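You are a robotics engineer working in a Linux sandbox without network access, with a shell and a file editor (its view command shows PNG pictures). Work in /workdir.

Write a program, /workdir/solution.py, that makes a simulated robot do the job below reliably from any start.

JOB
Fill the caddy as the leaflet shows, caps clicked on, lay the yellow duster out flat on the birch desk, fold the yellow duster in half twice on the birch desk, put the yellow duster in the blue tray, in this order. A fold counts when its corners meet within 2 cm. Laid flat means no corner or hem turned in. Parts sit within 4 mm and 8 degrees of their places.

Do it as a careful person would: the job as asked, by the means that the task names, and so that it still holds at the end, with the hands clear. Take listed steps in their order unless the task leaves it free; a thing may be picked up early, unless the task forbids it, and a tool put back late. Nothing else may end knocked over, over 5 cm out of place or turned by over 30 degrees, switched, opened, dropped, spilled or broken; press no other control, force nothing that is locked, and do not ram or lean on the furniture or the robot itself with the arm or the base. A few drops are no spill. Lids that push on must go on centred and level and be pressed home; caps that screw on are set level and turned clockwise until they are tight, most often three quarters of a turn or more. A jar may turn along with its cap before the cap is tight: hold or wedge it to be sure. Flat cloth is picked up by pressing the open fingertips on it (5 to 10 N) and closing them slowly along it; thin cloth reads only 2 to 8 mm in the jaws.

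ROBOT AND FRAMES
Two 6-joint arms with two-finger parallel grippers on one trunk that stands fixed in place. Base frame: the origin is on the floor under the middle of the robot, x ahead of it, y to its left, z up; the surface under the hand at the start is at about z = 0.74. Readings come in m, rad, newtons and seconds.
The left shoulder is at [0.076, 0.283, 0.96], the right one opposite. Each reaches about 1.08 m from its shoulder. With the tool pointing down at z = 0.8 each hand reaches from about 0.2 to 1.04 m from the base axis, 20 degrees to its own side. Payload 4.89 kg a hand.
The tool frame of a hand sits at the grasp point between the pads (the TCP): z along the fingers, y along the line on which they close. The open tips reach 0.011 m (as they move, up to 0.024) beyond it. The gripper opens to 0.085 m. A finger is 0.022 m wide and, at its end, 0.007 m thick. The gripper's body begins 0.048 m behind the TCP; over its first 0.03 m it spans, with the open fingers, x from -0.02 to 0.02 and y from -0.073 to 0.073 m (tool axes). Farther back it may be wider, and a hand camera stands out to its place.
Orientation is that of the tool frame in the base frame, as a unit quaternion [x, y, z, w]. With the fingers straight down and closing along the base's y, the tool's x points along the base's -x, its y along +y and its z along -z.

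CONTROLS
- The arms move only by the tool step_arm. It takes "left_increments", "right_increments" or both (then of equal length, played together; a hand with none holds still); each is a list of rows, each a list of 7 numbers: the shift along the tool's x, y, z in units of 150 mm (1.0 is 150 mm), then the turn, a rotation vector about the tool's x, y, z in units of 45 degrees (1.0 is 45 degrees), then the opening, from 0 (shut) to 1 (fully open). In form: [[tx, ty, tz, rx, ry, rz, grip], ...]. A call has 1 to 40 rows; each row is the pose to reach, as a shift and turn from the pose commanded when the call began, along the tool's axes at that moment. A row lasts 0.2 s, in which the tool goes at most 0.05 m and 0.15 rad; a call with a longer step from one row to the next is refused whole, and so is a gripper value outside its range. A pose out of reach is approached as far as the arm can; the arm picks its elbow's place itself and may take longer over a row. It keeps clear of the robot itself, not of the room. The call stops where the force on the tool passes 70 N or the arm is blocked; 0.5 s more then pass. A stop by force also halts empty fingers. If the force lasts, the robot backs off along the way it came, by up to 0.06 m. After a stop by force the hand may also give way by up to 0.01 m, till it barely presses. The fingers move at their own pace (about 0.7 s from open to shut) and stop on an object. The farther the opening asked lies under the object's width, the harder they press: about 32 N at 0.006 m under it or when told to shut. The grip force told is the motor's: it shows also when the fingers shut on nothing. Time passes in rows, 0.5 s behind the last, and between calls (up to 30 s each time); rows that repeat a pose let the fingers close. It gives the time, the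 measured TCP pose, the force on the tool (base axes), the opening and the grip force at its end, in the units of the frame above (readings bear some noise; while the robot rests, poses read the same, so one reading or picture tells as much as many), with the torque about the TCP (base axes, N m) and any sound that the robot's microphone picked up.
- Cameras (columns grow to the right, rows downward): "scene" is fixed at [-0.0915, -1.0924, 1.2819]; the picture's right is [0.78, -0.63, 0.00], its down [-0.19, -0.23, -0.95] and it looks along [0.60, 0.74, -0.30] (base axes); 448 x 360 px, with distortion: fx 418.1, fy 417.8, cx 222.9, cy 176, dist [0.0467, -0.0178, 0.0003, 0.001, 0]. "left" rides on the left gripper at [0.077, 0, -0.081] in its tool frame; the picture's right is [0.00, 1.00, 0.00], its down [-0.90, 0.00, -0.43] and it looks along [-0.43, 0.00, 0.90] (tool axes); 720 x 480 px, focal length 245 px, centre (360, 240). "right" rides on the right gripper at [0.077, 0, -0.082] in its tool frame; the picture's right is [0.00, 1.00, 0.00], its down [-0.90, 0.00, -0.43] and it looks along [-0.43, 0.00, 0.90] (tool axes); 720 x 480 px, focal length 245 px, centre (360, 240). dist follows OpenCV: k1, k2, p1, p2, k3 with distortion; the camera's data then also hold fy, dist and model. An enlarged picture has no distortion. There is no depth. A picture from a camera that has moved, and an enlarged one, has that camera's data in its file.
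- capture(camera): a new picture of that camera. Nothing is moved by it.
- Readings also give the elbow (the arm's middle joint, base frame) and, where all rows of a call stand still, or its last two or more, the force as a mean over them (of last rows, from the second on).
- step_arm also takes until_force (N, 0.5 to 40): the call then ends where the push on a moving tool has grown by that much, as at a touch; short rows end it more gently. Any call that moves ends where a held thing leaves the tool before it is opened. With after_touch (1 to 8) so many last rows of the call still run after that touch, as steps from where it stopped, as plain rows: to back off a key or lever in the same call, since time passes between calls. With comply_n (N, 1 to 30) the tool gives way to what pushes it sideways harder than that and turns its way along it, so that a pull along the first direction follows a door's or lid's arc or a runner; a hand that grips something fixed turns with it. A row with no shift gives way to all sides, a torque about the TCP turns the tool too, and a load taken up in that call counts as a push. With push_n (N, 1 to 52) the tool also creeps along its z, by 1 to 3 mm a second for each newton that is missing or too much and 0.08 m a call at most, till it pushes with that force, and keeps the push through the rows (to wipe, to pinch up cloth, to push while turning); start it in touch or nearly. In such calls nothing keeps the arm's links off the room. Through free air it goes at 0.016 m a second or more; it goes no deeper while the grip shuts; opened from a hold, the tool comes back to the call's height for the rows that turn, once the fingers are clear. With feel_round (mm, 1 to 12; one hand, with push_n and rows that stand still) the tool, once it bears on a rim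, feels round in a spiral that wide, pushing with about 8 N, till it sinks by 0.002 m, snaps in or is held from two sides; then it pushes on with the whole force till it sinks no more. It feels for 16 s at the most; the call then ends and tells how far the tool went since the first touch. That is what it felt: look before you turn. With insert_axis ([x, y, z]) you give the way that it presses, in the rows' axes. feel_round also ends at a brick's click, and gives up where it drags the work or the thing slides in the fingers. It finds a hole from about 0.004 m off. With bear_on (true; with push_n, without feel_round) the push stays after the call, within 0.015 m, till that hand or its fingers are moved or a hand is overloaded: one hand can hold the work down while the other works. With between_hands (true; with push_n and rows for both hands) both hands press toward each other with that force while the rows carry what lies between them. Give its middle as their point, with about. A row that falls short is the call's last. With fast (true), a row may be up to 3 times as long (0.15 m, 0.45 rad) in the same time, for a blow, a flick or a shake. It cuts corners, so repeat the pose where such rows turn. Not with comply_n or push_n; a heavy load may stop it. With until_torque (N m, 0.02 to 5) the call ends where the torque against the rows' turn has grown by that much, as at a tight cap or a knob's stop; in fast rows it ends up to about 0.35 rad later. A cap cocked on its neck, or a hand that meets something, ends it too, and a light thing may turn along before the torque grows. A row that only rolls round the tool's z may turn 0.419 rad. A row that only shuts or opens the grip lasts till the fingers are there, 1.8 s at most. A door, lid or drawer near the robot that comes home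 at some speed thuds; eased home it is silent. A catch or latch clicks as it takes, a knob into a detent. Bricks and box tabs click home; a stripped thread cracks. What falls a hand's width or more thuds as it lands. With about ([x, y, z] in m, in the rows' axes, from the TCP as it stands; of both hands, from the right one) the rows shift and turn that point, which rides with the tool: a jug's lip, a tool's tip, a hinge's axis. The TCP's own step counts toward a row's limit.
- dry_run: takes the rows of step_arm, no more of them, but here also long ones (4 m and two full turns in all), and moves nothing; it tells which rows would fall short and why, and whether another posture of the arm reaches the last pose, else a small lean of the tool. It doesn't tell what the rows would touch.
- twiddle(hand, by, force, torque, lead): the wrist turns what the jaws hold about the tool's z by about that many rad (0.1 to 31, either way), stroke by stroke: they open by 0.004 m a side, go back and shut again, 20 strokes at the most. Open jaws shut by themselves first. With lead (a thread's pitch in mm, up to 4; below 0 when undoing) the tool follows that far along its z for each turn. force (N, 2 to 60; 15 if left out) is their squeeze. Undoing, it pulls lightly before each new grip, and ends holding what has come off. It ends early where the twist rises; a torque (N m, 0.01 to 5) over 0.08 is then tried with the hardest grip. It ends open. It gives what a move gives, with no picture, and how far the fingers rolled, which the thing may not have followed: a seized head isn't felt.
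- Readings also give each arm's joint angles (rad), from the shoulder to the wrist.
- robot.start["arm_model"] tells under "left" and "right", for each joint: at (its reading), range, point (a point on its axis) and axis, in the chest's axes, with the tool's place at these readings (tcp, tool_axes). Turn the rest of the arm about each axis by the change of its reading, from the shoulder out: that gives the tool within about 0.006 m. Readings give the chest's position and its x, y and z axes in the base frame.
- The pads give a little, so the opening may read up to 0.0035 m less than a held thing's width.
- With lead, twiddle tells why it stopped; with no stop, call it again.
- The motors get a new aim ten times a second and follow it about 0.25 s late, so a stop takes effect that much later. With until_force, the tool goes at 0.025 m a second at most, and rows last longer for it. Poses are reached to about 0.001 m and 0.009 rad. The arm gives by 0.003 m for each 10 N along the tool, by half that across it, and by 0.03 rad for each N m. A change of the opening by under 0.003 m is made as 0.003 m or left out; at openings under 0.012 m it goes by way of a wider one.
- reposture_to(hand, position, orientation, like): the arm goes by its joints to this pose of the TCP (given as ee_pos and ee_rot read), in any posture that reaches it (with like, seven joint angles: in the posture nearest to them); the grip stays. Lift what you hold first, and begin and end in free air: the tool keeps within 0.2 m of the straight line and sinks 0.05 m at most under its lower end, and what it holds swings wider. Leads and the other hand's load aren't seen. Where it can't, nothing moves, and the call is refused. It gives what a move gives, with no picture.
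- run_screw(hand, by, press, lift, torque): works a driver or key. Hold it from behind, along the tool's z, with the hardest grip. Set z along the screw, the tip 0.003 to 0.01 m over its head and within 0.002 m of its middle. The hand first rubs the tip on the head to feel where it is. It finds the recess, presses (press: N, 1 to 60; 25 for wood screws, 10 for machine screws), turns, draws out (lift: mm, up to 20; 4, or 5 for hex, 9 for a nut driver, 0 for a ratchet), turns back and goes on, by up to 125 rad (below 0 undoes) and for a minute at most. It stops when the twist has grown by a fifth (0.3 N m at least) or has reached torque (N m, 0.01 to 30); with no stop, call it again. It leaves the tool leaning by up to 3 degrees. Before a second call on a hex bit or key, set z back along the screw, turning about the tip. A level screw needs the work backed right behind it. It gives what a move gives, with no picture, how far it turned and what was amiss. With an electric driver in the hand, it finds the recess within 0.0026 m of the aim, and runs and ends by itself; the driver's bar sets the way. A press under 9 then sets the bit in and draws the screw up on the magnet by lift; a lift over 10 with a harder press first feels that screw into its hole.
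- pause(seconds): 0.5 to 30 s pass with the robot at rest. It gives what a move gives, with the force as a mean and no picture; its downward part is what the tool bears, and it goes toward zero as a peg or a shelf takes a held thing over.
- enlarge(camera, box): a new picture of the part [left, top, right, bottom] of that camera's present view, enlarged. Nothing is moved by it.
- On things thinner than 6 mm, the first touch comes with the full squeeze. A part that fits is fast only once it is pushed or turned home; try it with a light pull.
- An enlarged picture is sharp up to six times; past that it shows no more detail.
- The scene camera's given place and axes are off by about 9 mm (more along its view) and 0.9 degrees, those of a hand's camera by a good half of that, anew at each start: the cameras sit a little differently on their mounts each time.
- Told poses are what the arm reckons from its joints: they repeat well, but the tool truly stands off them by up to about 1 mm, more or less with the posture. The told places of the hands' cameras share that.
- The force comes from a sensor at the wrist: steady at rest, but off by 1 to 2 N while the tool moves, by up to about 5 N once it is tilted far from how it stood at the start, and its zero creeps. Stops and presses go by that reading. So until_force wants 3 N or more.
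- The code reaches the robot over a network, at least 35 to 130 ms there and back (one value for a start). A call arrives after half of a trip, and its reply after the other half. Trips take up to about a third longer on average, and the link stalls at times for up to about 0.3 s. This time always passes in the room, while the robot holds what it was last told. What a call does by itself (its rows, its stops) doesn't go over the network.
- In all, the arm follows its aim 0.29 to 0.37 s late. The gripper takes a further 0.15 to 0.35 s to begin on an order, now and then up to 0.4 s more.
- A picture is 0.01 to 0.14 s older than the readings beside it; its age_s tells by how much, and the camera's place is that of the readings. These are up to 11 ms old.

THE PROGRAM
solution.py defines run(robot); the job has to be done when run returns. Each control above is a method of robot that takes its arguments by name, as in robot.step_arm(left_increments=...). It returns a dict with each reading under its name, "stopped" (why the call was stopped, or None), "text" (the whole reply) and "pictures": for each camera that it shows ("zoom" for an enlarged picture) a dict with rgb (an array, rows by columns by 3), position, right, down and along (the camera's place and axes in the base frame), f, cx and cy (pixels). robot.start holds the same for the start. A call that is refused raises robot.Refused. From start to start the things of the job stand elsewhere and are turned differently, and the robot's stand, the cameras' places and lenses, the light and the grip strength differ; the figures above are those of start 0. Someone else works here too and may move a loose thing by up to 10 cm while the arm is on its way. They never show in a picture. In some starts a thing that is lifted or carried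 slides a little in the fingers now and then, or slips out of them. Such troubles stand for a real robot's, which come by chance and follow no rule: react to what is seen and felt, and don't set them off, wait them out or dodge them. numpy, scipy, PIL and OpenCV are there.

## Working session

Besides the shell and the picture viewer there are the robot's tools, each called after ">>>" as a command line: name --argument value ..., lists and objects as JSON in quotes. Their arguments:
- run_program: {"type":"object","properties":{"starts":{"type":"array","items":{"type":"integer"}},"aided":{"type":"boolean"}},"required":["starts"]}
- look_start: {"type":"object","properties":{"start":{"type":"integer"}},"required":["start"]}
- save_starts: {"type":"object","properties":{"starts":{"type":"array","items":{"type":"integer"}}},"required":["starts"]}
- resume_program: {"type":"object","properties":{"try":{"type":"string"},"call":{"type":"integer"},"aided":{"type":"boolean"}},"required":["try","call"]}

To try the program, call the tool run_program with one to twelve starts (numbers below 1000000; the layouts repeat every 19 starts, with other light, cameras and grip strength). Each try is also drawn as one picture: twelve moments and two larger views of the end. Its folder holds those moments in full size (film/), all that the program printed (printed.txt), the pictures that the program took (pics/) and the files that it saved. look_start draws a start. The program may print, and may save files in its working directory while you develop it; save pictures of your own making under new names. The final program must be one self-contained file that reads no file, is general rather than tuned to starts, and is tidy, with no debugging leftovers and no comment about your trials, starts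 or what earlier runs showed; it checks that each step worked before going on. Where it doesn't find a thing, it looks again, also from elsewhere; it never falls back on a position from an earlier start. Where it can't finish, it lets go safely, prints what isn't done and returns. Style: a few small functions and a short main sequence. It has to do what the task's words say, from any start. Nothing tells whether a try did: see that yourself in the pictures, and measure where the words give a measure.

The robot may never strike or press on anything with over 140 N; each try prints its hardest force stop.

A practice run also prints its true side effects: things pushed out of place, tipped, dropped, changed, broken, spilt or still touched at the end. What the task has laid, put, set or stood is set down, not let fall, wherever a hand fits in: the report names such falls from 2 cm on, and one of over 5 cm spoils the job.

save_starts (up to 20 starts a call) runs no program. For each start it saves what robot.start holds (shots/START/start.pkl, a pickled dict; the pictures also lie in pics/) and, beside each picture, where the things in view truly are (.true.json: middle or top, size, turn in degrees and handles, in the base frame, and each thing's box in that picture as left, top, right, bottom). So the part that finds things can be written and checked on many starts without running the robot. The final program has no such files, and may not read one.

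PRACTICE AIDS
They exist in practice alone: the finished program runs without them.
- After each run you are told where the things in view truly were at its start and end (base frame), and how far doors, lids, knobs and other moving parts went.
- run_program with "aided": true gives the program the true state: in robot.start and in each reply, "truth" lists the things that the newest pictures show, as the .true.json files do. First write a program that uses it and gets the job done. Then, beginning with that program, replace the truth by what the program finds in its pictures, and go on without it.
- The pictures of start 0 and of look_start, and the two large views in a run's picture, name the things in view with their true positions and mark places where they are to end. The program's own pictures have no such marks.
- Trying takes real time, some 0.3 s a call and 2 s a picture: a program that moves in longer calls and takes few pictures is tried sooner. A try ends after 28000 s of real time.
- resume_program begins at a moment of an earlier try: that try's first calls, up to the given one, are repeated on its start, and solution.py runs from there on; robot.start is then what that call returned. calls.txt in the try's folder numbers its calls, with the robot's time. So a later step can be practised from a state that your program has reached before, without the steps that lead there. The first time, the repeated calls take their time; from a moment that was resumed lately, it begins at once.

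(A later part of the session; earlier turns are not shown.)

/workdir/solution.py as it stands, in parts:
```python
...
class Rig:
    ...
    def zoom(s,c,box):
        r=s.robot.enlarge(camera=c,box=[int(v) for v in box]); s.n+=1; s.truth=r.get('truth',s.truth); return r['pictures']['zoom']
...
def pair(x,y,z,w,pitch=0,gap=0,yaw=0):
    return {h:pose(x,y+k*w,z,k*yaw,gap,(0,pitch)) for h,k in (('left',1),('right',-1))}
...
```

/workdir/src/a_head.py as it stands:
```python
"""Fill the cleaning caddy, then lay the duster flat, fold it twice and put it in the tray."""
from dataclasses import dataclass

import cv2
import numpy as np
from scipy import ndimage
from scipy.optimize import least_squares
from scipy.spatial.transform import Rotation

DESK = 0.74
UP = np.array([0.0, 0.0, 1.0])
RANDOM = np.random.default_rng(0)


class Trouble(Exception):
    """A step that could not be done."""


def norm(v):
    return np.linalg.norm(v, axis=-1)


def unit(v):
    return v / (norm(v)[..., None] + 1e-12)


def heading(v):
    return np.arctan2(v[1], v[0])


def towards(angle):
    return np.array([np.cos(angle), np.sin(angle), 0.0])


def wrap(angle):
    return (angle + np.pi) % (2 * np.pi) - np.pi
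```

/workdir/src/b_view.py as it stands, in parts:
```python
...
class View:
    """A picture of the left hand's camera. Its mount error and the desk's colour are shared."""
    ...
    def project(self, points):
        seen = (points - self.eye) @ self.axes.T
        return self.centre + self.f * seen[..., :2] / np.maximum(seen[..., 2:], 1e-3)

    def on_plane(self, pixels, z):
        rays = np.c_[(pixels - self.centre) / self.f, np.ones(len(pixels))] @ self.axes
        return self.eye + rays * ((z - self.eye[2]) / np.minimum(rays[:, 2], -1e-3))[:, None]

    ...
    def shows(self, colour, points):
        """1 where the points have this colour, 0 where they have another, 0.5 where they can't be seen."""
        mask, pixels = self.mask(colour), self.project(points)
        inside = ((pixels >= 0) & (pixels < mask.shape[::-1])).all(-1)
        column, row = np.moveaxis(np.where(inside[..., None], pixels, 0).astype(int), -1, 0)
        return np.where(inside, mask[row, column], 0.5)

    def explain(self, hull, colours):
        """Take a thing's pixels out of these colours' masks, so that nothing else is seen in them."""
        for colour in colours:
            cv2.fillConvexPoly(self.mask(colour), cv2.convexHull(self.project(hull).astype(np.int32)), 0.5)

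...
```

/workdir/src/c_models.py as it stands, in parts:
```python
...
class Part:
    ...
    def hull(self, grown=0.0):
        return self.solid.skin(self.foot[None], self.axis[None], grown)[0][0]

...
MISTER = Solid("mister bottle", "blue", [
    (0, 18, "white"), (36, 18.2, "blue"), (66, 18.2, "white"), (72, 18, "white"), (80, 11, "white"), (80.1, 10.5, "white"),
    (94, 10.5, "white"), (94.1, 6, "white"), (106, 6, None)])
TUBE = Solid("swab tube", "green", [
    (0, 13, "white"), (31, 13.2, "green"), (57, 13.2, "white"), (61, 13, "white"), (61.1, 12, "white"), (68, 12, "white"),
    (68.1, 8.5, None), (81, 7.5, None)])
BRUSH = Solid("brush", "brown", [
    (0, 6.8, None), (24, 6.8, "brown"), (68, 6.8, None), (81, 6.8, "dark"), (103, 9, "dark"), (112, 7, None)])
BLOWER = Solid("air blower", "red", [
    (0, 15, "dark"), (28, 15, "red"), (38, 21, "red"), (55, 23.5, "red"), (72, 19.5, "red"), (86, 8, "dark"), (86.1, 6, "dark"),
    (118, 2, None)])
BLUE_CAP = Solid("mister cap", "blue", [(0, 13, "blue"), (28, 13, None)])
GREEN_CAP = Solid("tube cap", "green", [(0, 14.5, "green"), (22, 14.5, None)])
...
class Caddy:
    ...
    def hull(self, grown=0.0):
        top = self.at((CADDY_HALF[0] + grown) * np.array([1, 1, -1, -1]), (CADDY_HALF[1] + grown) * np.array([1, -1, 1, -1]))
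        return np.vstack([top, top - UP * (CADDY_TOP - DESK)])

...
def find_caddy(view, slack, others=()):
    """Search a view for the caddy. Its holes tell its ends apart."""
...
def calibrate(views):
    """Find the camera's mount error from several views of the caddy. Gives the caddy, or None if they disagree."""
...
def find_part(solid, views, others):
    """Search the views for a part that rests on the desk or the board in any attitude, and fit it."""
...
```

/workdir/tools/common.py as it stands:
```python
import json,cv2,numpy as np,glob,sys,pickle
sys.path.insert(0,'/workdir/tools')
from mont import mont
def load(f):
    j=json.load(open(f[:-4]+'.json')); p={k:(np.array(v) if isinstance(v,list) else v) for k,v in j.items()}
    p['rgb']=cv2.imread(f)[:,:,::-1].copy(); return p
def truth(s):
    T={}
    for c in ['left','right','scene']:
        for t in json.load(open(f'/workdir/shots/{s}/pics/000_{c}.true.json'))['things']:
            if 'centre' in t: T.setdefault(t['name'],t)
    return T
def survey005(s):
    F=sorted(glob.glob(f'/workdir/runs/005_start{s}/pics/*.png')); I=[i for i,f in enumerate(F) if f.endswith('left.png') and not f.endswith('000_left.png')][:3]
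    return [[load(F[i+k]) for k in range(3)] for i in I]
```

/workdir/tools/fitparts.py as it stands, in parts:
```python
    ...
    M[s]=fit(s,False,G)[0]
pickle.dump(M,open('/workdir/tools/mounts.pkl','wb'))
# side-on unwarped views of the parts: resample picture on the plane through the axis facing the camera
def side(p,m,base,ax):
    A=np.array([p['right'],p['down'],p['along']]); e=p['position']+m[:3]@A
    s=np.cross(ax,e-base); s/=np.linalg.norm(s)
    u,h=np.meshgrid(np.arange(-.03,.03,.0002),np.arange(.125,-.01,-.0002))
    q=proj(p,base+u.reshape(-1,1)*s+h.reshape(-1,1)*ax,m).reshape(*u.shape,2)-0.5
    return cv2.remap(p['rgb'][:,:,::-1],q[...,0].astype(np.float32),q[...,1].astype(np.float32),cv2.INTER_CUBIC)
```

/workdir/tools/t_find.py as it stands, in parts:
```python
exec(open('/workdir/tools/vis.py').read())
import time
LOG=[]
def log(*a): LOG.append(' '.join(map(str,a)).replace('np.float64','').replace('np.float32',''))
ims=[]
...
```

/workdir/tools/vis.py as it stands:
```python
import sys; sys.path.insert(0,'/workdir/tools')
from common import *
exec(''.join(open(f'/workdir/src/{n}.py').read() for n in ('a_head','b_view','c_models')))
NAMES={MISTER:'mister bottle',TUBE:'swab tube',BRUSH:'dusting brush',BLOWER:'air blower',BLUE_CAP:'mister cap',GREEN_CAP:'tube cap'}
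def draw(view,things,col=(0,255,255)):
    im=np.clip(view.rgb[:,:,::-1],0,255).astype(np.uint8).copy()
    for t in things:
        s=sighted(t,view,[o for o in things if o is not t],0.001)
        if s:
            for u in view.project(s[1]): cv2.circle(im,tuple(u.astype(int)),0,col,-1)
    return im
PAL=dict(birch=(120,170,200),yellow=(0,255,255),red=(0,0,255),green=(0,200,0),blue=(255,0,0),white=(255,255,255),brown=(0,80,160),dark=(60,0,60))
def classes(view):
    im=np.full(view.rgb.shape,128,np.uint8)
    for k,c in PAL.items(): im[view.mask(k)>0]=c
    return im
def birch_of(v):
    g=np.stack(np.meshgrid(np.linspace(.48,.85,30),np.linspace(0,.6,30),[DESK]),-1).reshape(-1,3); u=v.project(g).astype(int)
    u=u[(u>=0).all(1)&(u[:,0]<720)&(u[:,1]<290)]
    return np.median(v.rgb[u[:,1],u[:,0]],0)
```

```bash
cd /workdir; cat > src/d_arms.py <<'E'
# ---------------------------------------------------------------- the arms

JAW = 0.085
X, Y, Z, YAW, GAP = 0, 1, 2, 5, 6
SIDES = {"left": 1, "right": -1}
FINGERS_DOWN = Rotation.from_quat([0, 1, 0, 0])


def pose(place, yaw=0.0, gap=JAW, lean=(0.0, 0.0)):
    """A hand's place, lean (a level rotation vector), yaw and opening. At yaw 0 the camera is on the robot's side."""
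    return np.r_[place[:3], lean[:2], yaw, gap].astype(float)


def but(old, shift=(0, 0, 0), z=None, gap=None):
    new = old + np.r_[shift, np.zeros(4)]
    new[Z], new[GAP] = new[Z] if z is None else z, new[GAP] if gap is None else gap
    return new


def attitude(hand_pose):
    return Rotation.from_rotvec(np.r_[hand_pose[3:5], 0]) * Rotation.from_rotvec(UP * hand_pose[YAW]) * FINGERS_DOWN


def pose_of(place, turn, gap):
    down = turn.apply(UP)
    lean = unit(np.cross(-UP, down)) * np.arccos(np.clip(-down[2], -1, 1))
    return pose(place, (Rotation.from_rotvec(-lean) * turn * FINGERS_DOWN.inv()).as_rotvec()[2], gap, lean)


def reaches(hand, hand_pose):
    """Whether the wrist stays within the arm's length and the last joint within its range."""
    wrist = hand_pose[:3] - 0.242 * attitude(hand_pose).apply(UP) - (0.06, 0.42 * SIDES[hand], 0.96)
    out = np.sqrt(max(norm(wrist[:2]) ** 2 - 0.127 ** 2, 0))
    swing = heading(wrist) + SIDES[hand] * np.arctan2(0.127, out)
    return np.hypot(out, wrist[2] + 0.1) < 0.9 and np.hypot(out - 0.1, wrist[2] + 0.1) < 0.795 and abs(hand_pose[YAW] - swing) < 2.95


class Arms:
    """Moves the hands along poses given in the base frame."""

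    def __init__(self, robot):
        self.robot, self.now = robot, robot.start
        if 'left_ee_pos' not in self.now: self.now = robot.pause(seconds=0.5)  # dev
        self.aim = {hand: self.read(hand) for hand in SIDES}

    def read(self, hand):
        return pose_of(self.now[hand + "_ee_pos"], Rotation.from_quat(self.now[hand + "_ee_rot"]), self.now[hand + "_opening"])

    def force(self, hand):
        return np.array(self.now[hand + "_contact_force"])

    def paths(self, ways, step):
        """The ways of the hands, cut into steps that a row allows."""
        ways = {hand: np.vstack([self.aim[hand], way]) for hand, way in ways.items()}
        legs = np.array([np.diff(way, axis=0) for way in ways.values()])
        counts = np.maximum(norm(legs[..., :3]) / step, (norm(legs[..., 3:5]) + abs(legs[..., YAW])) / 0.145).max(0).astype(int) + 1
        marks = np.concatenate([k + np.arange(1, count + 1) / count for k, count in enumerate(counts)])
        return {hand: np.c_[np.transpose([np.interp(marks, np.arange(len(way)), column) for column in way.T[:GAP]]),
                            way[np.ceil(marks - 1e-9).astype(int), GAP]] for hand, way in ways.items()}

    def rows(self, paths):
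        rows = {}
        for hand, path in paths.items():
            start, back = self.aim[hand][:3], attitude(self.aim[hand]).inv()
            rows[hand + "_increments"] = [np.r_[back.apply(p[:3] - start) / 0.15, (back * attitude(p)).as_rotvec() / (np.pi / 4),
                                                np.clip(p[GAP] / JAW, 0, 1)].tolist() for p in path]
        return rows

    def move(self, step=0.045, **options):
        """Follow the poses listed for `left` and `right`. False where the move was stopped or fell short."""
        paths = self.paths({hand: options.pop(hand) for hand in SIDES if hand in options}, step)
        while left_over := min(map(len, paths.values())):
            turned = np.max([norm(p[:, 3:5] - self.aim[h][3:5]) + abs(p[:, YAW] - self.aim[h][YAW]) for h, p in paths.items()], axis=0)
            count = min(40, left_over, np.r_[turned > 2.9, True].argmax())
            self.now = self.robot.step_arm(**self.rows({hand: path[:count] for hand, path in paths.items()}), **options)
            arrived = not self.now["stopped"]
            for hand, path in paths.items():
                wanted, reached = path[count - 1], self.read(hand)
                off = norm(wanted[:3] - reached[:3]) > 0.008 or (attitude(wanted).inv() * attitude(reached)).magnitude() > 0.06
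                note(self, hand, count, wanted, reached)  # dev
                self.aim[hand] = but(reached, gap=wanted[GAP]) if off or self.now["stopped"] or "push_n" in options else wanted
                arrived = arrived and ("push_n" in options or not off)
            if not arrived:
                return False
            paths = {hand: path[count:] for hand, path in paths.items()}
        return True

    def look(self, box=None):
        reply = self.robot.enlarge(camera="left", box=[int(v) for v in box]) if box else self.robot.capture(camera="left")
        TRUTH[:] = reply.get('truth', TRUTH)  # dev
        return View(reply["pictures"]["zoom" if box else "left"])

    def look_at(self, point, size):
        """An enlarged picture that shows `size` metres round the point."""
        x, y, z = attitude(self.aim["left"]).inv().apply(point - self.aim["left"][:3]) - (0.077, 0, -0.081)
        depth = max(0.9 * z - 0.43 * x, 0.05)
        half = np.clip(245 * size / 2 / depth, 40, 240) * np.array([1.5, 1])
        middle = np.clip((360, 240) + 245 * np.array([y, -0.9 * x - 0.43 * z]) / depth, half, (720, 480) - half)
        return self.look([*(middle - half), *(middle + half)])


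E
cat > src/dev.py <<'E'
import time, pickle, builtins
LOG = open('log.txt', 'w'); TRUTH = []; T0 = time.time(); CALLS = [0]
def log(*a): builtins.print(' '.join(map(str, a)).replace('np.float64', '').replace('np.float32', ''), file=LOG, flush=True)
def r3(v, k=3): return np.round(np.asarray(v, float), k).tolist()
def note(arms, hand, n, q, m):
    r = arms.now; TRUTH[:] = r.get('truth', TRUTH)
    extra = [l[:160] for l in r['text'].split('\n') if not l.startswith(('t:', 'left_', 'right_', 'chest', 'left joints', 'right joints'))]
    log(f"  #{CALLS[0]} t={r['t']} re={time.time()-T0:.0f} {hand[0]} n={n} aim={r3(q)} d={r3((m-q)[:3]*1000,1)} F={r[hand+'_contact_force']} op={r[hand+'_opening']} gf={r[hand+'_grasp_force']}", extra or '')
def true(name):
    for t in TRUTH:
        if t['name'] == name and 'centre' in t: return t
class Counted:
    def __init__(s, robot): s.r = robot; s.start = robot.start; s.Refused = robot.Refused; TRUTH[:] = robot.start.get('truth', [])
    def __getattr__(s, k):
        def f(**kw):
            CALLS[0] += 1; return getattr(s.r, k)(**kw)
        return f
def snap(view, tag, marks=(), lines=()):
    im = np.clip(view.rgb[:, :, ::-1], 0, 255).astype(np.uint8).copy(); d = true('yellow duster')
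    if d and 'own_corners' in d:
        for i, c in enumerate(d['own_corners']):
            u = view.project(np.array(c)).astype(int); cv2.circle(im, tuple(u), 4, (0, 0, 255), 1); cv2.putText(im, str(i), tuple(u + 6), 0, 0.5, (0, 0, 255), 1)
    for a, b in lines: cv2.line(im, tuple(view.project(a).astype(int)), tuple(view.project(b).astype(int)), (255, 0, 0), 2)
    for p in marks: cv2.circle(im, tuple(view.project(p).astype(int)), 0, (0, 255, 255), -1)
    cv2.imwrite(f'{tag}.jpg', im)


E
cat > src/e_survey.py <<'E'
# ---------------------------------------------------------------- filling the caddy

WIDE = [150, 0, 570, 280]


def park(arms, y=-0.4):
    arms.move(right=[but(arms.aim["right"], z=max(arms.aim["right"][Z], 0.85)), pose((0.5, y, 1.05))])


def circle(arms, middle, turn=0.0):
    """Three views from high up, of the desk round `middle`."""
    views = []
    for yaw in (1.4 + turn, turn, turn - 1.4):
        place = np.r_[middle[:2], 1.11] - 0.05 * towards(yaw)
        arms.move(left=[but(arms.aim["left"], z=max(arms.aim["left"][Z], 0.95)), pose(place, yaw)])
        views.append(arms.look(WIDE))
    return views


def meet_caddy(arms):
    """Learn the desk's colour, find the caddy and, on it, how the camera sits on the hand."""
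    for middle in ((0.62, 0.42), (0.62, 0.2), (0.6, 0.6), (0.66, 0.42)):
        arms.move(left=[pose((*middle, 1.1))])
        view = arms.look(WIDE)
        View.birch = np.median(view.rgb[100:400, 30:450].reshape(-1, 3), axis=0)
        caddy = find_caddy(view, (0.02, 0.02, 0.02, 0, 0, 0.2))
        if caddy:
            views = []
            for z, yaw in ((1.04, 1.3), (0.92, 1.6), (0.92, 0.0), (0.92, -1.6), (1.04, -1.3)):
                arms.move(left=[pose((*caddy.middle[:2], z), yaw)] * 2)
                views.append(arms.look_at(caddy.middle, 0.21))
            if caddy := calibrate(views):
                return caddy
    raise Trouble("the caddy wasn't found")


def survey(arms, caddy, middle):
    views = circle(arms, middle)
    for view in views:
        view.explain(caddy.hull(0.008), ("dark", "brown"))
    parts = {}
    for solid in (BLOWER, MISTER, TUBE, BRUSH, BLUE_CAP, GREEN_CAP):
        if part := find_part(solid, views, [caddy, *parts.values()]):
            parts[solid] = part
            for view in views:
                view.explain(part.hull(0.002), {*solid.paints, "dark"} - {None})
    return parts


E
cat > src/g_cloth.py <<'E'
# ---------------------------------------------------------------- the duster

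SIDE = 0.35
PINCH = 0.03
TOUCH = DESK + 0.026


@dataclass
class Tip:
    """A point of the duster's outline that juts out, and the straight edges that leave it."""
    place: np.ndarray
    inward: np.ndarray
    angle: float
    edges: list
    corner: float = 0.0


@dataclass
class Grip:
    place: np.ndarray
    inward: np.ndarray


def cloth_outline(view):
    """The duster's outline on the desk, anticlockwise, with a point every 2 mm."""
    mask = cv2.morphologyEx(view.mask("yellow").astype(np.uint8), cv2.MORPH_CLOSE, np.ones((5, 5)))
    contours = cv2.findContours(mask, cv2.RETR_EXTERNAL, cv2.CHAIN_APPROX_NONE)[0]
    if not contours:
        return None
    points = view.on_plane(max(contours, key=cv2.contourArea)[:, 0] + 0.5, DESK + 0.002)
    points = ndimage.gaussian_filter1d(points, 1.0, axis=0, mode="wrap")[::1 if area(points) > 0 else -1]
    closed = np.vstack([points, points[:1]])
    along = np.r_[0, np.cumsum(norm(np.diff(closed, axis=0)))]
    return np.transpose([np.interp(np.arange(0, along[-1], 0.002), along, column) for column in closed.T])


def area(outline):
    return cv2.contourArea(outline[:, :2].astype(np.float32), True)


def straight_run(points):
    """How far the points go on nearly straight from the first: the index of the last of them."""
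    for count in range(6, len(points) // 2):
        chord = points[count] - points[0]
        if abs(np.cross(unit(chord), points[:count] - points[0])[:, 2]).max() > 0.003 + 0.03 * norm(chord):
            break
    return int(((points[:count] - points[0]) @ unit(points[count * 2 // 3] - points[0])).argmax())


def tips_of(outline):
    ahead, behind = (unit(np.roll(outline, k, 0) - outline) for k in (-14, 14))
    angles = np.arctan2(np.cross(ahead, behind)[:, 2], (ahead * behind).sum(1)) % (2 * np.pi)
    tips = []
    for k in np.flatnonzero((angles == ndimage.minimum_filter1d(angles, 21, mode="wrap")) & (angles < 2.6)):
        ways = np.roll(outline, -k, 0), np.roll(outline, -k - 1, 0)[::-1]
        edges = [way[:straight_run(way) + 1] for way in ways]
        first, second = (unit(edge[min(len(edge) - 1, 25)] - edge[min(len(edge) - 2, 3)]) for edge in edges)
        angle = np.arccos(first @ second)
        corner = np.exp(-((angle - np.pi / 2) / 0.2) ** 2) * min(1, min(map(len, edges)) / 30)
        tips.append(Tip(outline[k], unit(ahead[k] + behind[k]), angle, edges, corner))
    return tips


def pairs_of(outline, tips):
    """Pairs of grips, the most promising first: the two ends of a hem, a corner and its hem, a corner and any tip."""
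    pairs = []
    for tip in tips:
        first = Grip(tip.place + 0.027 * tip.inward, tip.inward)
        for edge, sense in zip(tip.edges, (1, -1)):
            end = min(tips, key=lambda other: norm(other.place - edge[-1]))
            if norm(end.place - edge[-1]) < 0.025:
                edge = edge[:norm(edge - end.place).argmin() + 1]
            length, along = norm(edge[-1] - edge[0]), unit(edge[-1] - edge[max(0, len(edge) - 30)])
            across = sense * np.cross(UP, along)
            if abs(length - SIDE) < 0.025 and end.angle < 2.0:
                inward = unit(unit(across - along) + end.inward)
                pairs.append((2 * tip.corner + end.corner + 0.5, "hem", first, Grip(edge[-1] + 0.027 * inward, inward)))
            elif 0.17 < length < SIDE:
                pairs.append((2 * tip.corner + length, "part", first, Grip(edge[-1] - 0.015 * along + 0.024 * across, across)))
        for other in tips:
            if 0.2 < norm(other.place - tip.place) < 0.42:
                pairs.append((1.5 * tip.corner + 0.2 * other.corner - 0.4, "any", first, Grip(other.place + 0.027 * other.inward, other.inward)))
    return sorted(pairs, key=lambda pair: -pair[0])


def swung(poses, middle, z, yaw, width=None):
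    """The two hands moved as one, so that the line between them has this middle, height and yaw from the y axis."""
    line = (poses["left"] - poses["right"])[:3] * (1, 1, 0)
    turn, half = yaw - wrap(heading(line) - np.pi / 2), (width or norm(line)) / 2 * towards(yaw + np.pi / 2)
    return {hand: pose(np.r_[middle[:2], z] + SIDES[hand] * half, poses[hand][YAW] + turn, poses[hand][GAP]) for hand in SIDES}


def apart(poses):
    """The gap between the two hands and their cameras, seen from above."""
    left, right = ([p[:3], p[:3] + 0.065 * attitude(p).apply([1, 0, 0])] for p in poses.values())
    return min(norm((a - b)[:2]) for a in left for b in right) - 0.125


def hands_for(first, second, end_yaw):
    """Poses of the two hands at two grips, from which they can swing to `end_yaw`; None if there are none."""
    options = []
    for grips in ((first, second), (second, first)):
        line = grips[0].place - grips[1].place
        turn, choices = wrap(heading(line) - np.pi / 2), []
        for hand, grip, other in zip(SIDES, grips, grips[::-1]):
            yaws = (heading(grip.inward) + np.pi / 2) % np.pi + np.pi * np.arange(-2, 2)
            swing = -SIDES[hand] * 0.35
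            yaws = [y for y in yaws if reaches(hand, pose((*grip.place[:2], 0.82), y)) and abs(y + end_yaw - turn - swing) < 2.55]
            choices.append([pose((*grip.place[:2], TOUCH + 0.003), y, PINCH) for y in yaws])
            forward = unit((grip.place - (0.06, 0.42 * SIDES[hand], 0)) * (1, 1, 0))
            offset = other.place - grip.place
            if offset @ forward < 0.08 and -SIDES[hand] * np.cross(forward, offset)[2] < 0.11 + 0.05 * (offset @ forward < -0.05):
                choices[-1] = []
        for left in choices[0]:
            for right in choices[1]:
                poses = {"left": left, "right": right}
                if abs(turn) < 1.75 and apart(poses) > 0:
                    options.append((min(apart(poses), 0.06) - 0.1 * abs(turn) - 0.003 * (abs(left[YAW]) + abs(right[YAW])), poses, grips))
    return max(options, key=lambda option: option[0])[1:] if options else None


def together(arms, steps, **options):
    return arms.move(**{hand: [step[hand] for step in steps] for hand in steps[0]}, **options)


def pinch(arms, poses, shifts):
    """Press the open fingertips on the cloth and close them slowly, each hand shifting by its shift. True if all hold."""
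    poses = dict(poses)
    for attempt in range(3):
        if not together(arms, [{h: but(p, z=0.82) for h, p in poses.items()}, poses]):
            return False
        start = {hand: arms.aim[hand] for hand in poses}
        together(arms, [{h: but(p, shifts[h] * p[GAP] / 2 * part, gap=p[GAP] * (1 - part)) for h, p in start.items()}
                        for part in (0, 0, *np.linspace(0, 1, 9), 1)], push_n=8)
        together(arms, [{hand: but(arms.aim[hand], 0.006 * UP) for hand in poses}])
        log('PINCH', attempt, [(h[0], arms.now[h + '_opening'], arms.now[h + '_grasp_force']) for h in poses])  # dev
        poses = {h: but(p, 0.006 * shifts[h], gap=p[GAP] + 0.008) for h, p in poses.items() if arms.now[h + "_opening"] < 0.0014}
        if not poses:
            return True
    return False


def let_go(arms, hands, sweeps=None):
    """Open just over the cloth, stroke the pinched pleat out along the sweep, and rise."""
    here = {hand: arms.aim[hand] for hand in hands}
    sweeps = sweeps or {hand: np.zeros(3) for hand in hands}
    together(arms, [{h: but(p, sweeps[h] * part, gap=gap) for h, p in here.items()}
                    for part, gap in ((0.1, 0.014), (0.2, 0.028), (0.3, 0.04), (0.5, 0.04), (0.75, 0.04), (1, 0.04))]
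             + [{h: but(p, sweeps[h], z=0.84, gap=0.04) for h, p in here.items()}])


def look_down(arms, middle):
    together(arms, [{hand: but(arms.aim[hand], z=max(arms.aim[hand][Z], 0.84)) for hand in SIDES},
                    {"left": pose((middle[0] - 0.02, middle[1], 1.14)), "right": pose((0.5, middle[1] - 0.4, 1.0), gap=PINCH)}])
    return arms.look([135, 0, 585, 300])


def free_square(arms):
    """The middle of the clearest patch of desk on which the open duster is within reach."""
    look_down(arms, (0.64, 0.05))
    view = arms.look()
    grid = np.stack(np.meshgrid(np.arange(0.3, 1.0, 0.005), np.arange(-0.45, 0.6, 0.005), [DESK], indexing="ij"), -1)[:, :, 0]
    free = ndimage.binary_closing(view.shows("birch", grid) + view.shows("yellow", grid) > 0, np.ones((3, 3))) | (grid[..., 0] > 0.82)
    room = ndimage.distance_transform_cdt(free) * 0.005
    within = (grid[..., 0] < 0.655) & (abs(grid[..., 1] - 0.05) < 0.15)
    best = np.argmax(np.where(within, ndimage.uniform_filter(room, 5) - 0.1 * abs(grid[..., 0] - 0.64), -1))
    log('square', r3(grid.reshape(-1, 3)[best]), room.flat[best])  # dev
    return grid.reshape(-1, 3)[best]


def trail_out(arms, tips, middle):
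    """Lift the duster by one tip and trail it over the desk, so that its lowest corner comes to lie alone."""
    tips = [t for t in tips if reaches("left", pose((*t.place[:2], 0.84)))] or tips
    tip = max(tips, key=lambda t: t.corner + 0.3 * RANDOM.random() - 0.2 * t.angle)
    yaw = heading(tip.inward) % np.pi - np.pi / 2
    start = pose((*(tip.place + 0.03 * tip.inward)[:2], TOUCH + 0.004), yaw, 0.04)
    arms.move(left=[but(start, z=0.9)])
    if pinch(arms, {"left": start}, {"left": tip.inward}):
        y = middle[1]
        way = ((0.34, y - 0.13, 1.16), (0.34, y - 0.13, 1.05), (middle[0], y - 0.12, 0.81), (middle[0] + 0.16, y + 0.14, TOUCH + 0.012))
        arms.move(left=[but(arms.aim["left"], z=0.92)] + [pose(place, 0.0, 0.0) for place in way])
    let_go(arms, ["left"])
    return towards(0.9)


def spread(arms, poses, grips, kind, middle, yaw):
    """Lift the duster by two grips, let it hang free in front of the desk and draw it onto the desk."""
    together(arms, [{hand: but(poses[hand], z=0.88) for hand in SIDES}])
    if not pinch(arms, poses, {hand: grip.inward for hand, grip in zip(SIDES, grips)}):
        return let_go(arms, SIDES)
    held = dict(arms.aim)
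    centre, turn = (held["left"] + held["right"])[:2] / 2, wrap(heading(held["left"] - held["right"]) - np.pi / 2)
    front = np.array([0.35, middle[1] - 0.15 * yaw])
    together(arms, [swung(held, centre, 0.82, turn)] + [swung(held, centre + (front - centre) * part, 0.84 + 0.3 * min(1, 1.4 * part),
                                                              turn * (1 - part)) for part in (0.25, 0.5, 0.75, 1)])
    width = norm(arms.aim["left"][:2] - arms.aim["right"][:2])
    if kind == "any":
        together(arms, [swung(held, front, 1.14, 0, min(0.44, width + 0.12))], step=0.004, until_force=3)
        width = norm(arms.aim["left"][:2] - arms.aim["right"][:2]) - 0.006
    log('HANG', kind, round(width, 3), [(arms.now[h + '_opening'], arms.now[h + '_grasp_force'], arms.now[h + '_contact_force']) for h in SIDES], true('yellow duster') and true('yellow duster')['own_corners'])  # dev
    end = middle[:2] + (SIDE / 2 - 0.022 - abs(np.sin(yaw)) * width / 4, 0)
    together(arms, [swung(held, front, 1.07, 0, width), swung(held, end - 0.1 * towards(yaw)[:2], 0.82, yaw, width),
                    swung(held, end, TOUCH + 0.005, yaw, width)])
    across = {h: SIDES[h] * towards(yaw + np.pi / 2) * abs(g.inward @ towards(turn + np.pi / 2)) for h, g in zip(SIDES, grips)}
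    let_go(arms, SIDES, {h: 0.04 * unit(across[h] + towards(yaw) * abs(g.inward @ towards(turn))) for h, g in zip(SIDES, grips)})


def is_flat(outline, tips):
    return abs(area(outline)) > 0.96 * SIDE ** 2 and sum(tip.corner > 0.7 for tip in tips) == 4


def lay_flat(arms, middle, rounds=7):
    drawn = None
    for attempt in range(rounds + 1):
        view = look_down(arms, middle)
        outline = cloth_outline(view)
        tips = tips_of(outline)
        d = true('yellow duster'); log('LOOK', attempt, 'call', CALLS[0], 'area', round(area(outline) / SIDE ** 2, 3), d and (d['lies_open'], d['top_z'], d['own_corners']), [(r3(t.place[:2]), round(np.degrees(t.angle)), round(t.corner, 2)) for t in tips])  # dev
        snap(view, f'look{attempt}'); pickle.dump((View.mount, View.birch, middle), open('calib.pkl', 'wb'))  # dev
        if is_flat(outline, tips) or attempt == rounds:
            return outline
        if drawn is not None:
            min(tips, key=lambda tip: tip.place @ drawn).corner += 0.4
        plan = None
        for worth, kind, first, second in pairs_of(outline, tips) if drawn is not None else []:
            on_left = 1 if (first.place - second.place)[1] > 0 else -1
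            yaw = 0.0 if kind == "hem" else 0.3 * on_left
            plan = worth > 0.3 and hands_for(first, second, yaw)
            log('  pair', round(worth, 2), kind, r3(first.place[:2]), r3(second.place[:2]), bool(plan))  # dev
            if plan or worth <= 0.3:
                break
        if plan:
            snap(view, f'look{attempt}', lines=[(g.place - 0.015 * g.inward, g.place + 0.015 * g.inward) for g in plan[1]])  # dev
            spread(arms, *plan, kind, middle, yaw)
            drawn = towards(yaw)
        else:
            drawn = trail_out(arms, tips, middle)


E
cat > src/x1.py <<'E'
def run(robot):
    arms = Arms(Counted(robot)); park(arms)
    caddy = meet_caddy(arms); t = true('cleaning caddy')
    log('CADDY', r3(caddy.middle), round(np.degrees(caddy.yaw), 1), t and (t['centre'], t['yaw']))
    parts = survey(arms, caddy, caddy.middle - (0.12, 0, 0))
    for solid, p in parts.items(): log('PART', solid.name, r3(p.middle, 4), round(np.degrees(p.tilt)))
    for solid in (MISTER, TUBE, BLUE_CAP, GREEN_CAP):
        if solid in parts and (solid in (BLUE_CAP, GREEN_CAP)):
            for yaw in (-0.8, 0.8):
                arms.move(left=[pose((*parts[solid].middle[:2], 0.9), yaw)] * 2); arms.look_at(parts[solid].middle, 0.13)
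    lay_flat(arms, free_square(arms), 6)
E
cat > tools/build.sh <<'E'
#!/bin/bash
# usage: build.sh main.py
cd /workdir/src; cat a_head.py dev.py b_view.py c_models.py d_arms.py e_survey.py $(ls f_*.py g_*.py h_*.py 2>/dev/null) $1 > ../solution.py; python3 -m py_compile ../solution.py; python3 -m pyflakes ../solution.py 2>/dev/null
E
chmod +x tools/build.sh; tools/build.sh x1.py
cat > tools/t_plan.py <<'E'
exec(open('/workdir/tools/vis.py').read()); exec(open('/workdir/src/d_arms.py').read()); exec(open('/workdir/src/g_cloth.py').read())
M=pickle.load(open('/workdir/tools/mounts.pkl','rb'))
for s in (6,16,0):
    F=sorted(glob.glob(f'/workdir/runs/005_start{s}/pics/*zoom.png'))[6:]
    for f in F:
        v=View(load(f)); View.birch=np.median(v.rgb[20:200,200:500].reshape(-1,3),0) if f==F[0] else View.birch
        o=cloth_outline(v); T=tips_of(o); print(s,round(area(o)/SIDE**2,2),[(round(np.degrees(t.angle)),round(t.corner,1),[len(e)*2 for e in t.edges]) for t in T if t.corner>0.2].__str__().replace('np.float64',''))
        for w,k,a,b in pairs_of(o,T)[:3]: print('    ',round(w,2),k,a.place[:2].round(2),b.place[:2].round(2),bool(hands_for(a,b,0)))
E
python3 tools/t_plan.py | head -60
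```

```text
6 0.22 [(101, (0.2), [96, 32]), (96, (0.5), [36, 44])]
     0.32 any [ 0.81 -0.03] [0.65 0.01] False
     0.31 any [ 0.81 -0.03] [0.75 0.12] True
     0.29 any [ 0.81 -0.03] [0.65 0.09] True
6 0.43 [(104, (0.2), [358, 166]), (92, (1.0), [170, 150])]
     1.05 any [0.49 0.09] [0.84 0.  ] False
     0.81 part [ 0.53 -0.03] [ 0.84 -0.  ] False
     0.73 hem [0.84 0.  ] [ 0.53 -0.03] False
6 0.43 [(83, (0.7), [168, 166])]
     0.7 part [ 0.53 -0.03] [ 0.83 -0.  ] False
     0.68 hem [0.84 0.  ] [ 0.53 -0.03] False
     0.59 any [0.48 0.09] [0.84 0.  ] False
6 0.56 [(91, (0.6), [38, 88]), (91, (1.0), [314, 348])]
     2.47 hem [0.6  0.03] [0.82 0.22] True
     2.28 part [0.6  0.03] [ 0.79 -0.15] True
     1.49 hem [0.82 0.23] [0.6  0.03] True
6 0.77 [(82, (0.5), [46, 174]), (78, (0.3), [368, 328]), (99, (0.5), [236, 360])]
     1.89 hem [0.53 0.1 ] [0.84 0.17] False
     1.69 hem [0.84 0.17] [0.53 0.1 ] False
     1.29 part [0.53 0.1 ] [ 0.55 -0.09] True
6 0.77 [(89, (1.0), [358, 256]), (102, (0.4), [252, 372])]
     2.61 hem [ 0.52 -0.08] [ 0.82 -0.1 ] False
     2.23 part [ 0.52 -0.08] [0.51 0.12] True
     1.73 hem [ 0.82 -0.1 ] [ 0.52 -0.08] False
16 0.25 [(91, (0.7), [168, 40]), (91, (0.4), [24, 36])]
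     0.68 any [ 0.8  -0.04] [0.65 0.07] True
     0.61 any [ 0.8  -0.04] [0.75 0.11] True
     0.6 any [ 0.8  -0.04] [0.67 0.07] True
16 0.15 [(83, (0.7), [102, 150]), (89, (0.8), [48, 104]), (79, (0.3), [92, 44])]
     0.8 any [ 0.9  -0.08] [0.76 0.02] False
     0.68 any [ 0.76 -0.08] [ 0.91 -0.04] False
     0.16 any [ 0.91 -0.04] [ 0.76 -0.08] False
16 0.18 []
     0.24 part [0.76 0.06] [ 0.77 -0.09] True
     0.18 part [ 0.75 -0.08] [0.77 0.06] True
     -0.24 any [ 0.9  -0.01] [ 0.75 -0.08] False
16 0.26 [(88, (0.5), [30, 152]), (92, (0.6), [34, 200])]
     1.29 part [0.67 0.02] [0.81 0.06] False
     0.43 any [0.67 0.02] [ 0.9  -0.01] False
     0.18 part [0.81 0.07] [0.66 0.01] False
16 0.48 [(98, (0.6), [152, 222])]
     1.47 part [0.64 0.01] [0.75 0.15] True
     0.55 any [0.64 0.01] [0.75 0.15] True
     0.54 any [0.64 0.01] [ 0.89 -0.05] False
16 0.49 [(91, (0.8), [240, 46]), (92, (0.3), [40, 20]), (95, (0.3), [20, 28])]
     1.76 part [ 0.65 -0.03] [ 0.84 -0.09] False
     0.81 any [ 0.65 -0.03] [ 0.87 -0.12] True
     0.8 any [ 0.65 -0.03] [0.89 0.13] False
0 0.21 [(89, (0.3), [38, 18]), (98, (0.4), [72, 44])]
     0.05 any [0.78 0.21] [0.66 0.12] False
     -0.24 any [0.82 0.1 ] [0.66 0.12] False
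     -0.24 any [0.82 0.1 ] [0.64 0.17] False
0 0.2 [(85, (0.8), [86, 132])]
     -0.12 any [0.74 0.25] [0.82 0.1 ] False
     -0.15 any [0.74 0.25] [0.8 0.1] False
     -0.17 any [0.82 0.1 ] [0.74 0.25] False
0 0.34 [(91, (0.3), [60, 18]), (98, (0.5), [156, 44]), (82, (0.3), [30, 108])]
     0.35 any [0.76 0.01] [0.87 0.15] True
     0.29 any [0.76 0.01] [0.7  0.22] True
     0.29 any [0.76 0.01] [0.87 0.19] True
```

```bash
cd /workdir; python3 - <<'E'
s=open('src/g_cloth.py').read()
s=s.replace('''                pairs.append((1.5 * tip.corner + 0.2 * other.corner - 0.4, "any",''','''                diagonal = unit(other.place - tip.place) @ tip.inward > 0.985
                pairs.append((1.5 * tip.corner - 0.4 - 0.5 * diagonal, "any",''')
open('src/g_cloth.py','w').write(s)
E
tools/build.sh x1.py
```

```text
(no output)
```

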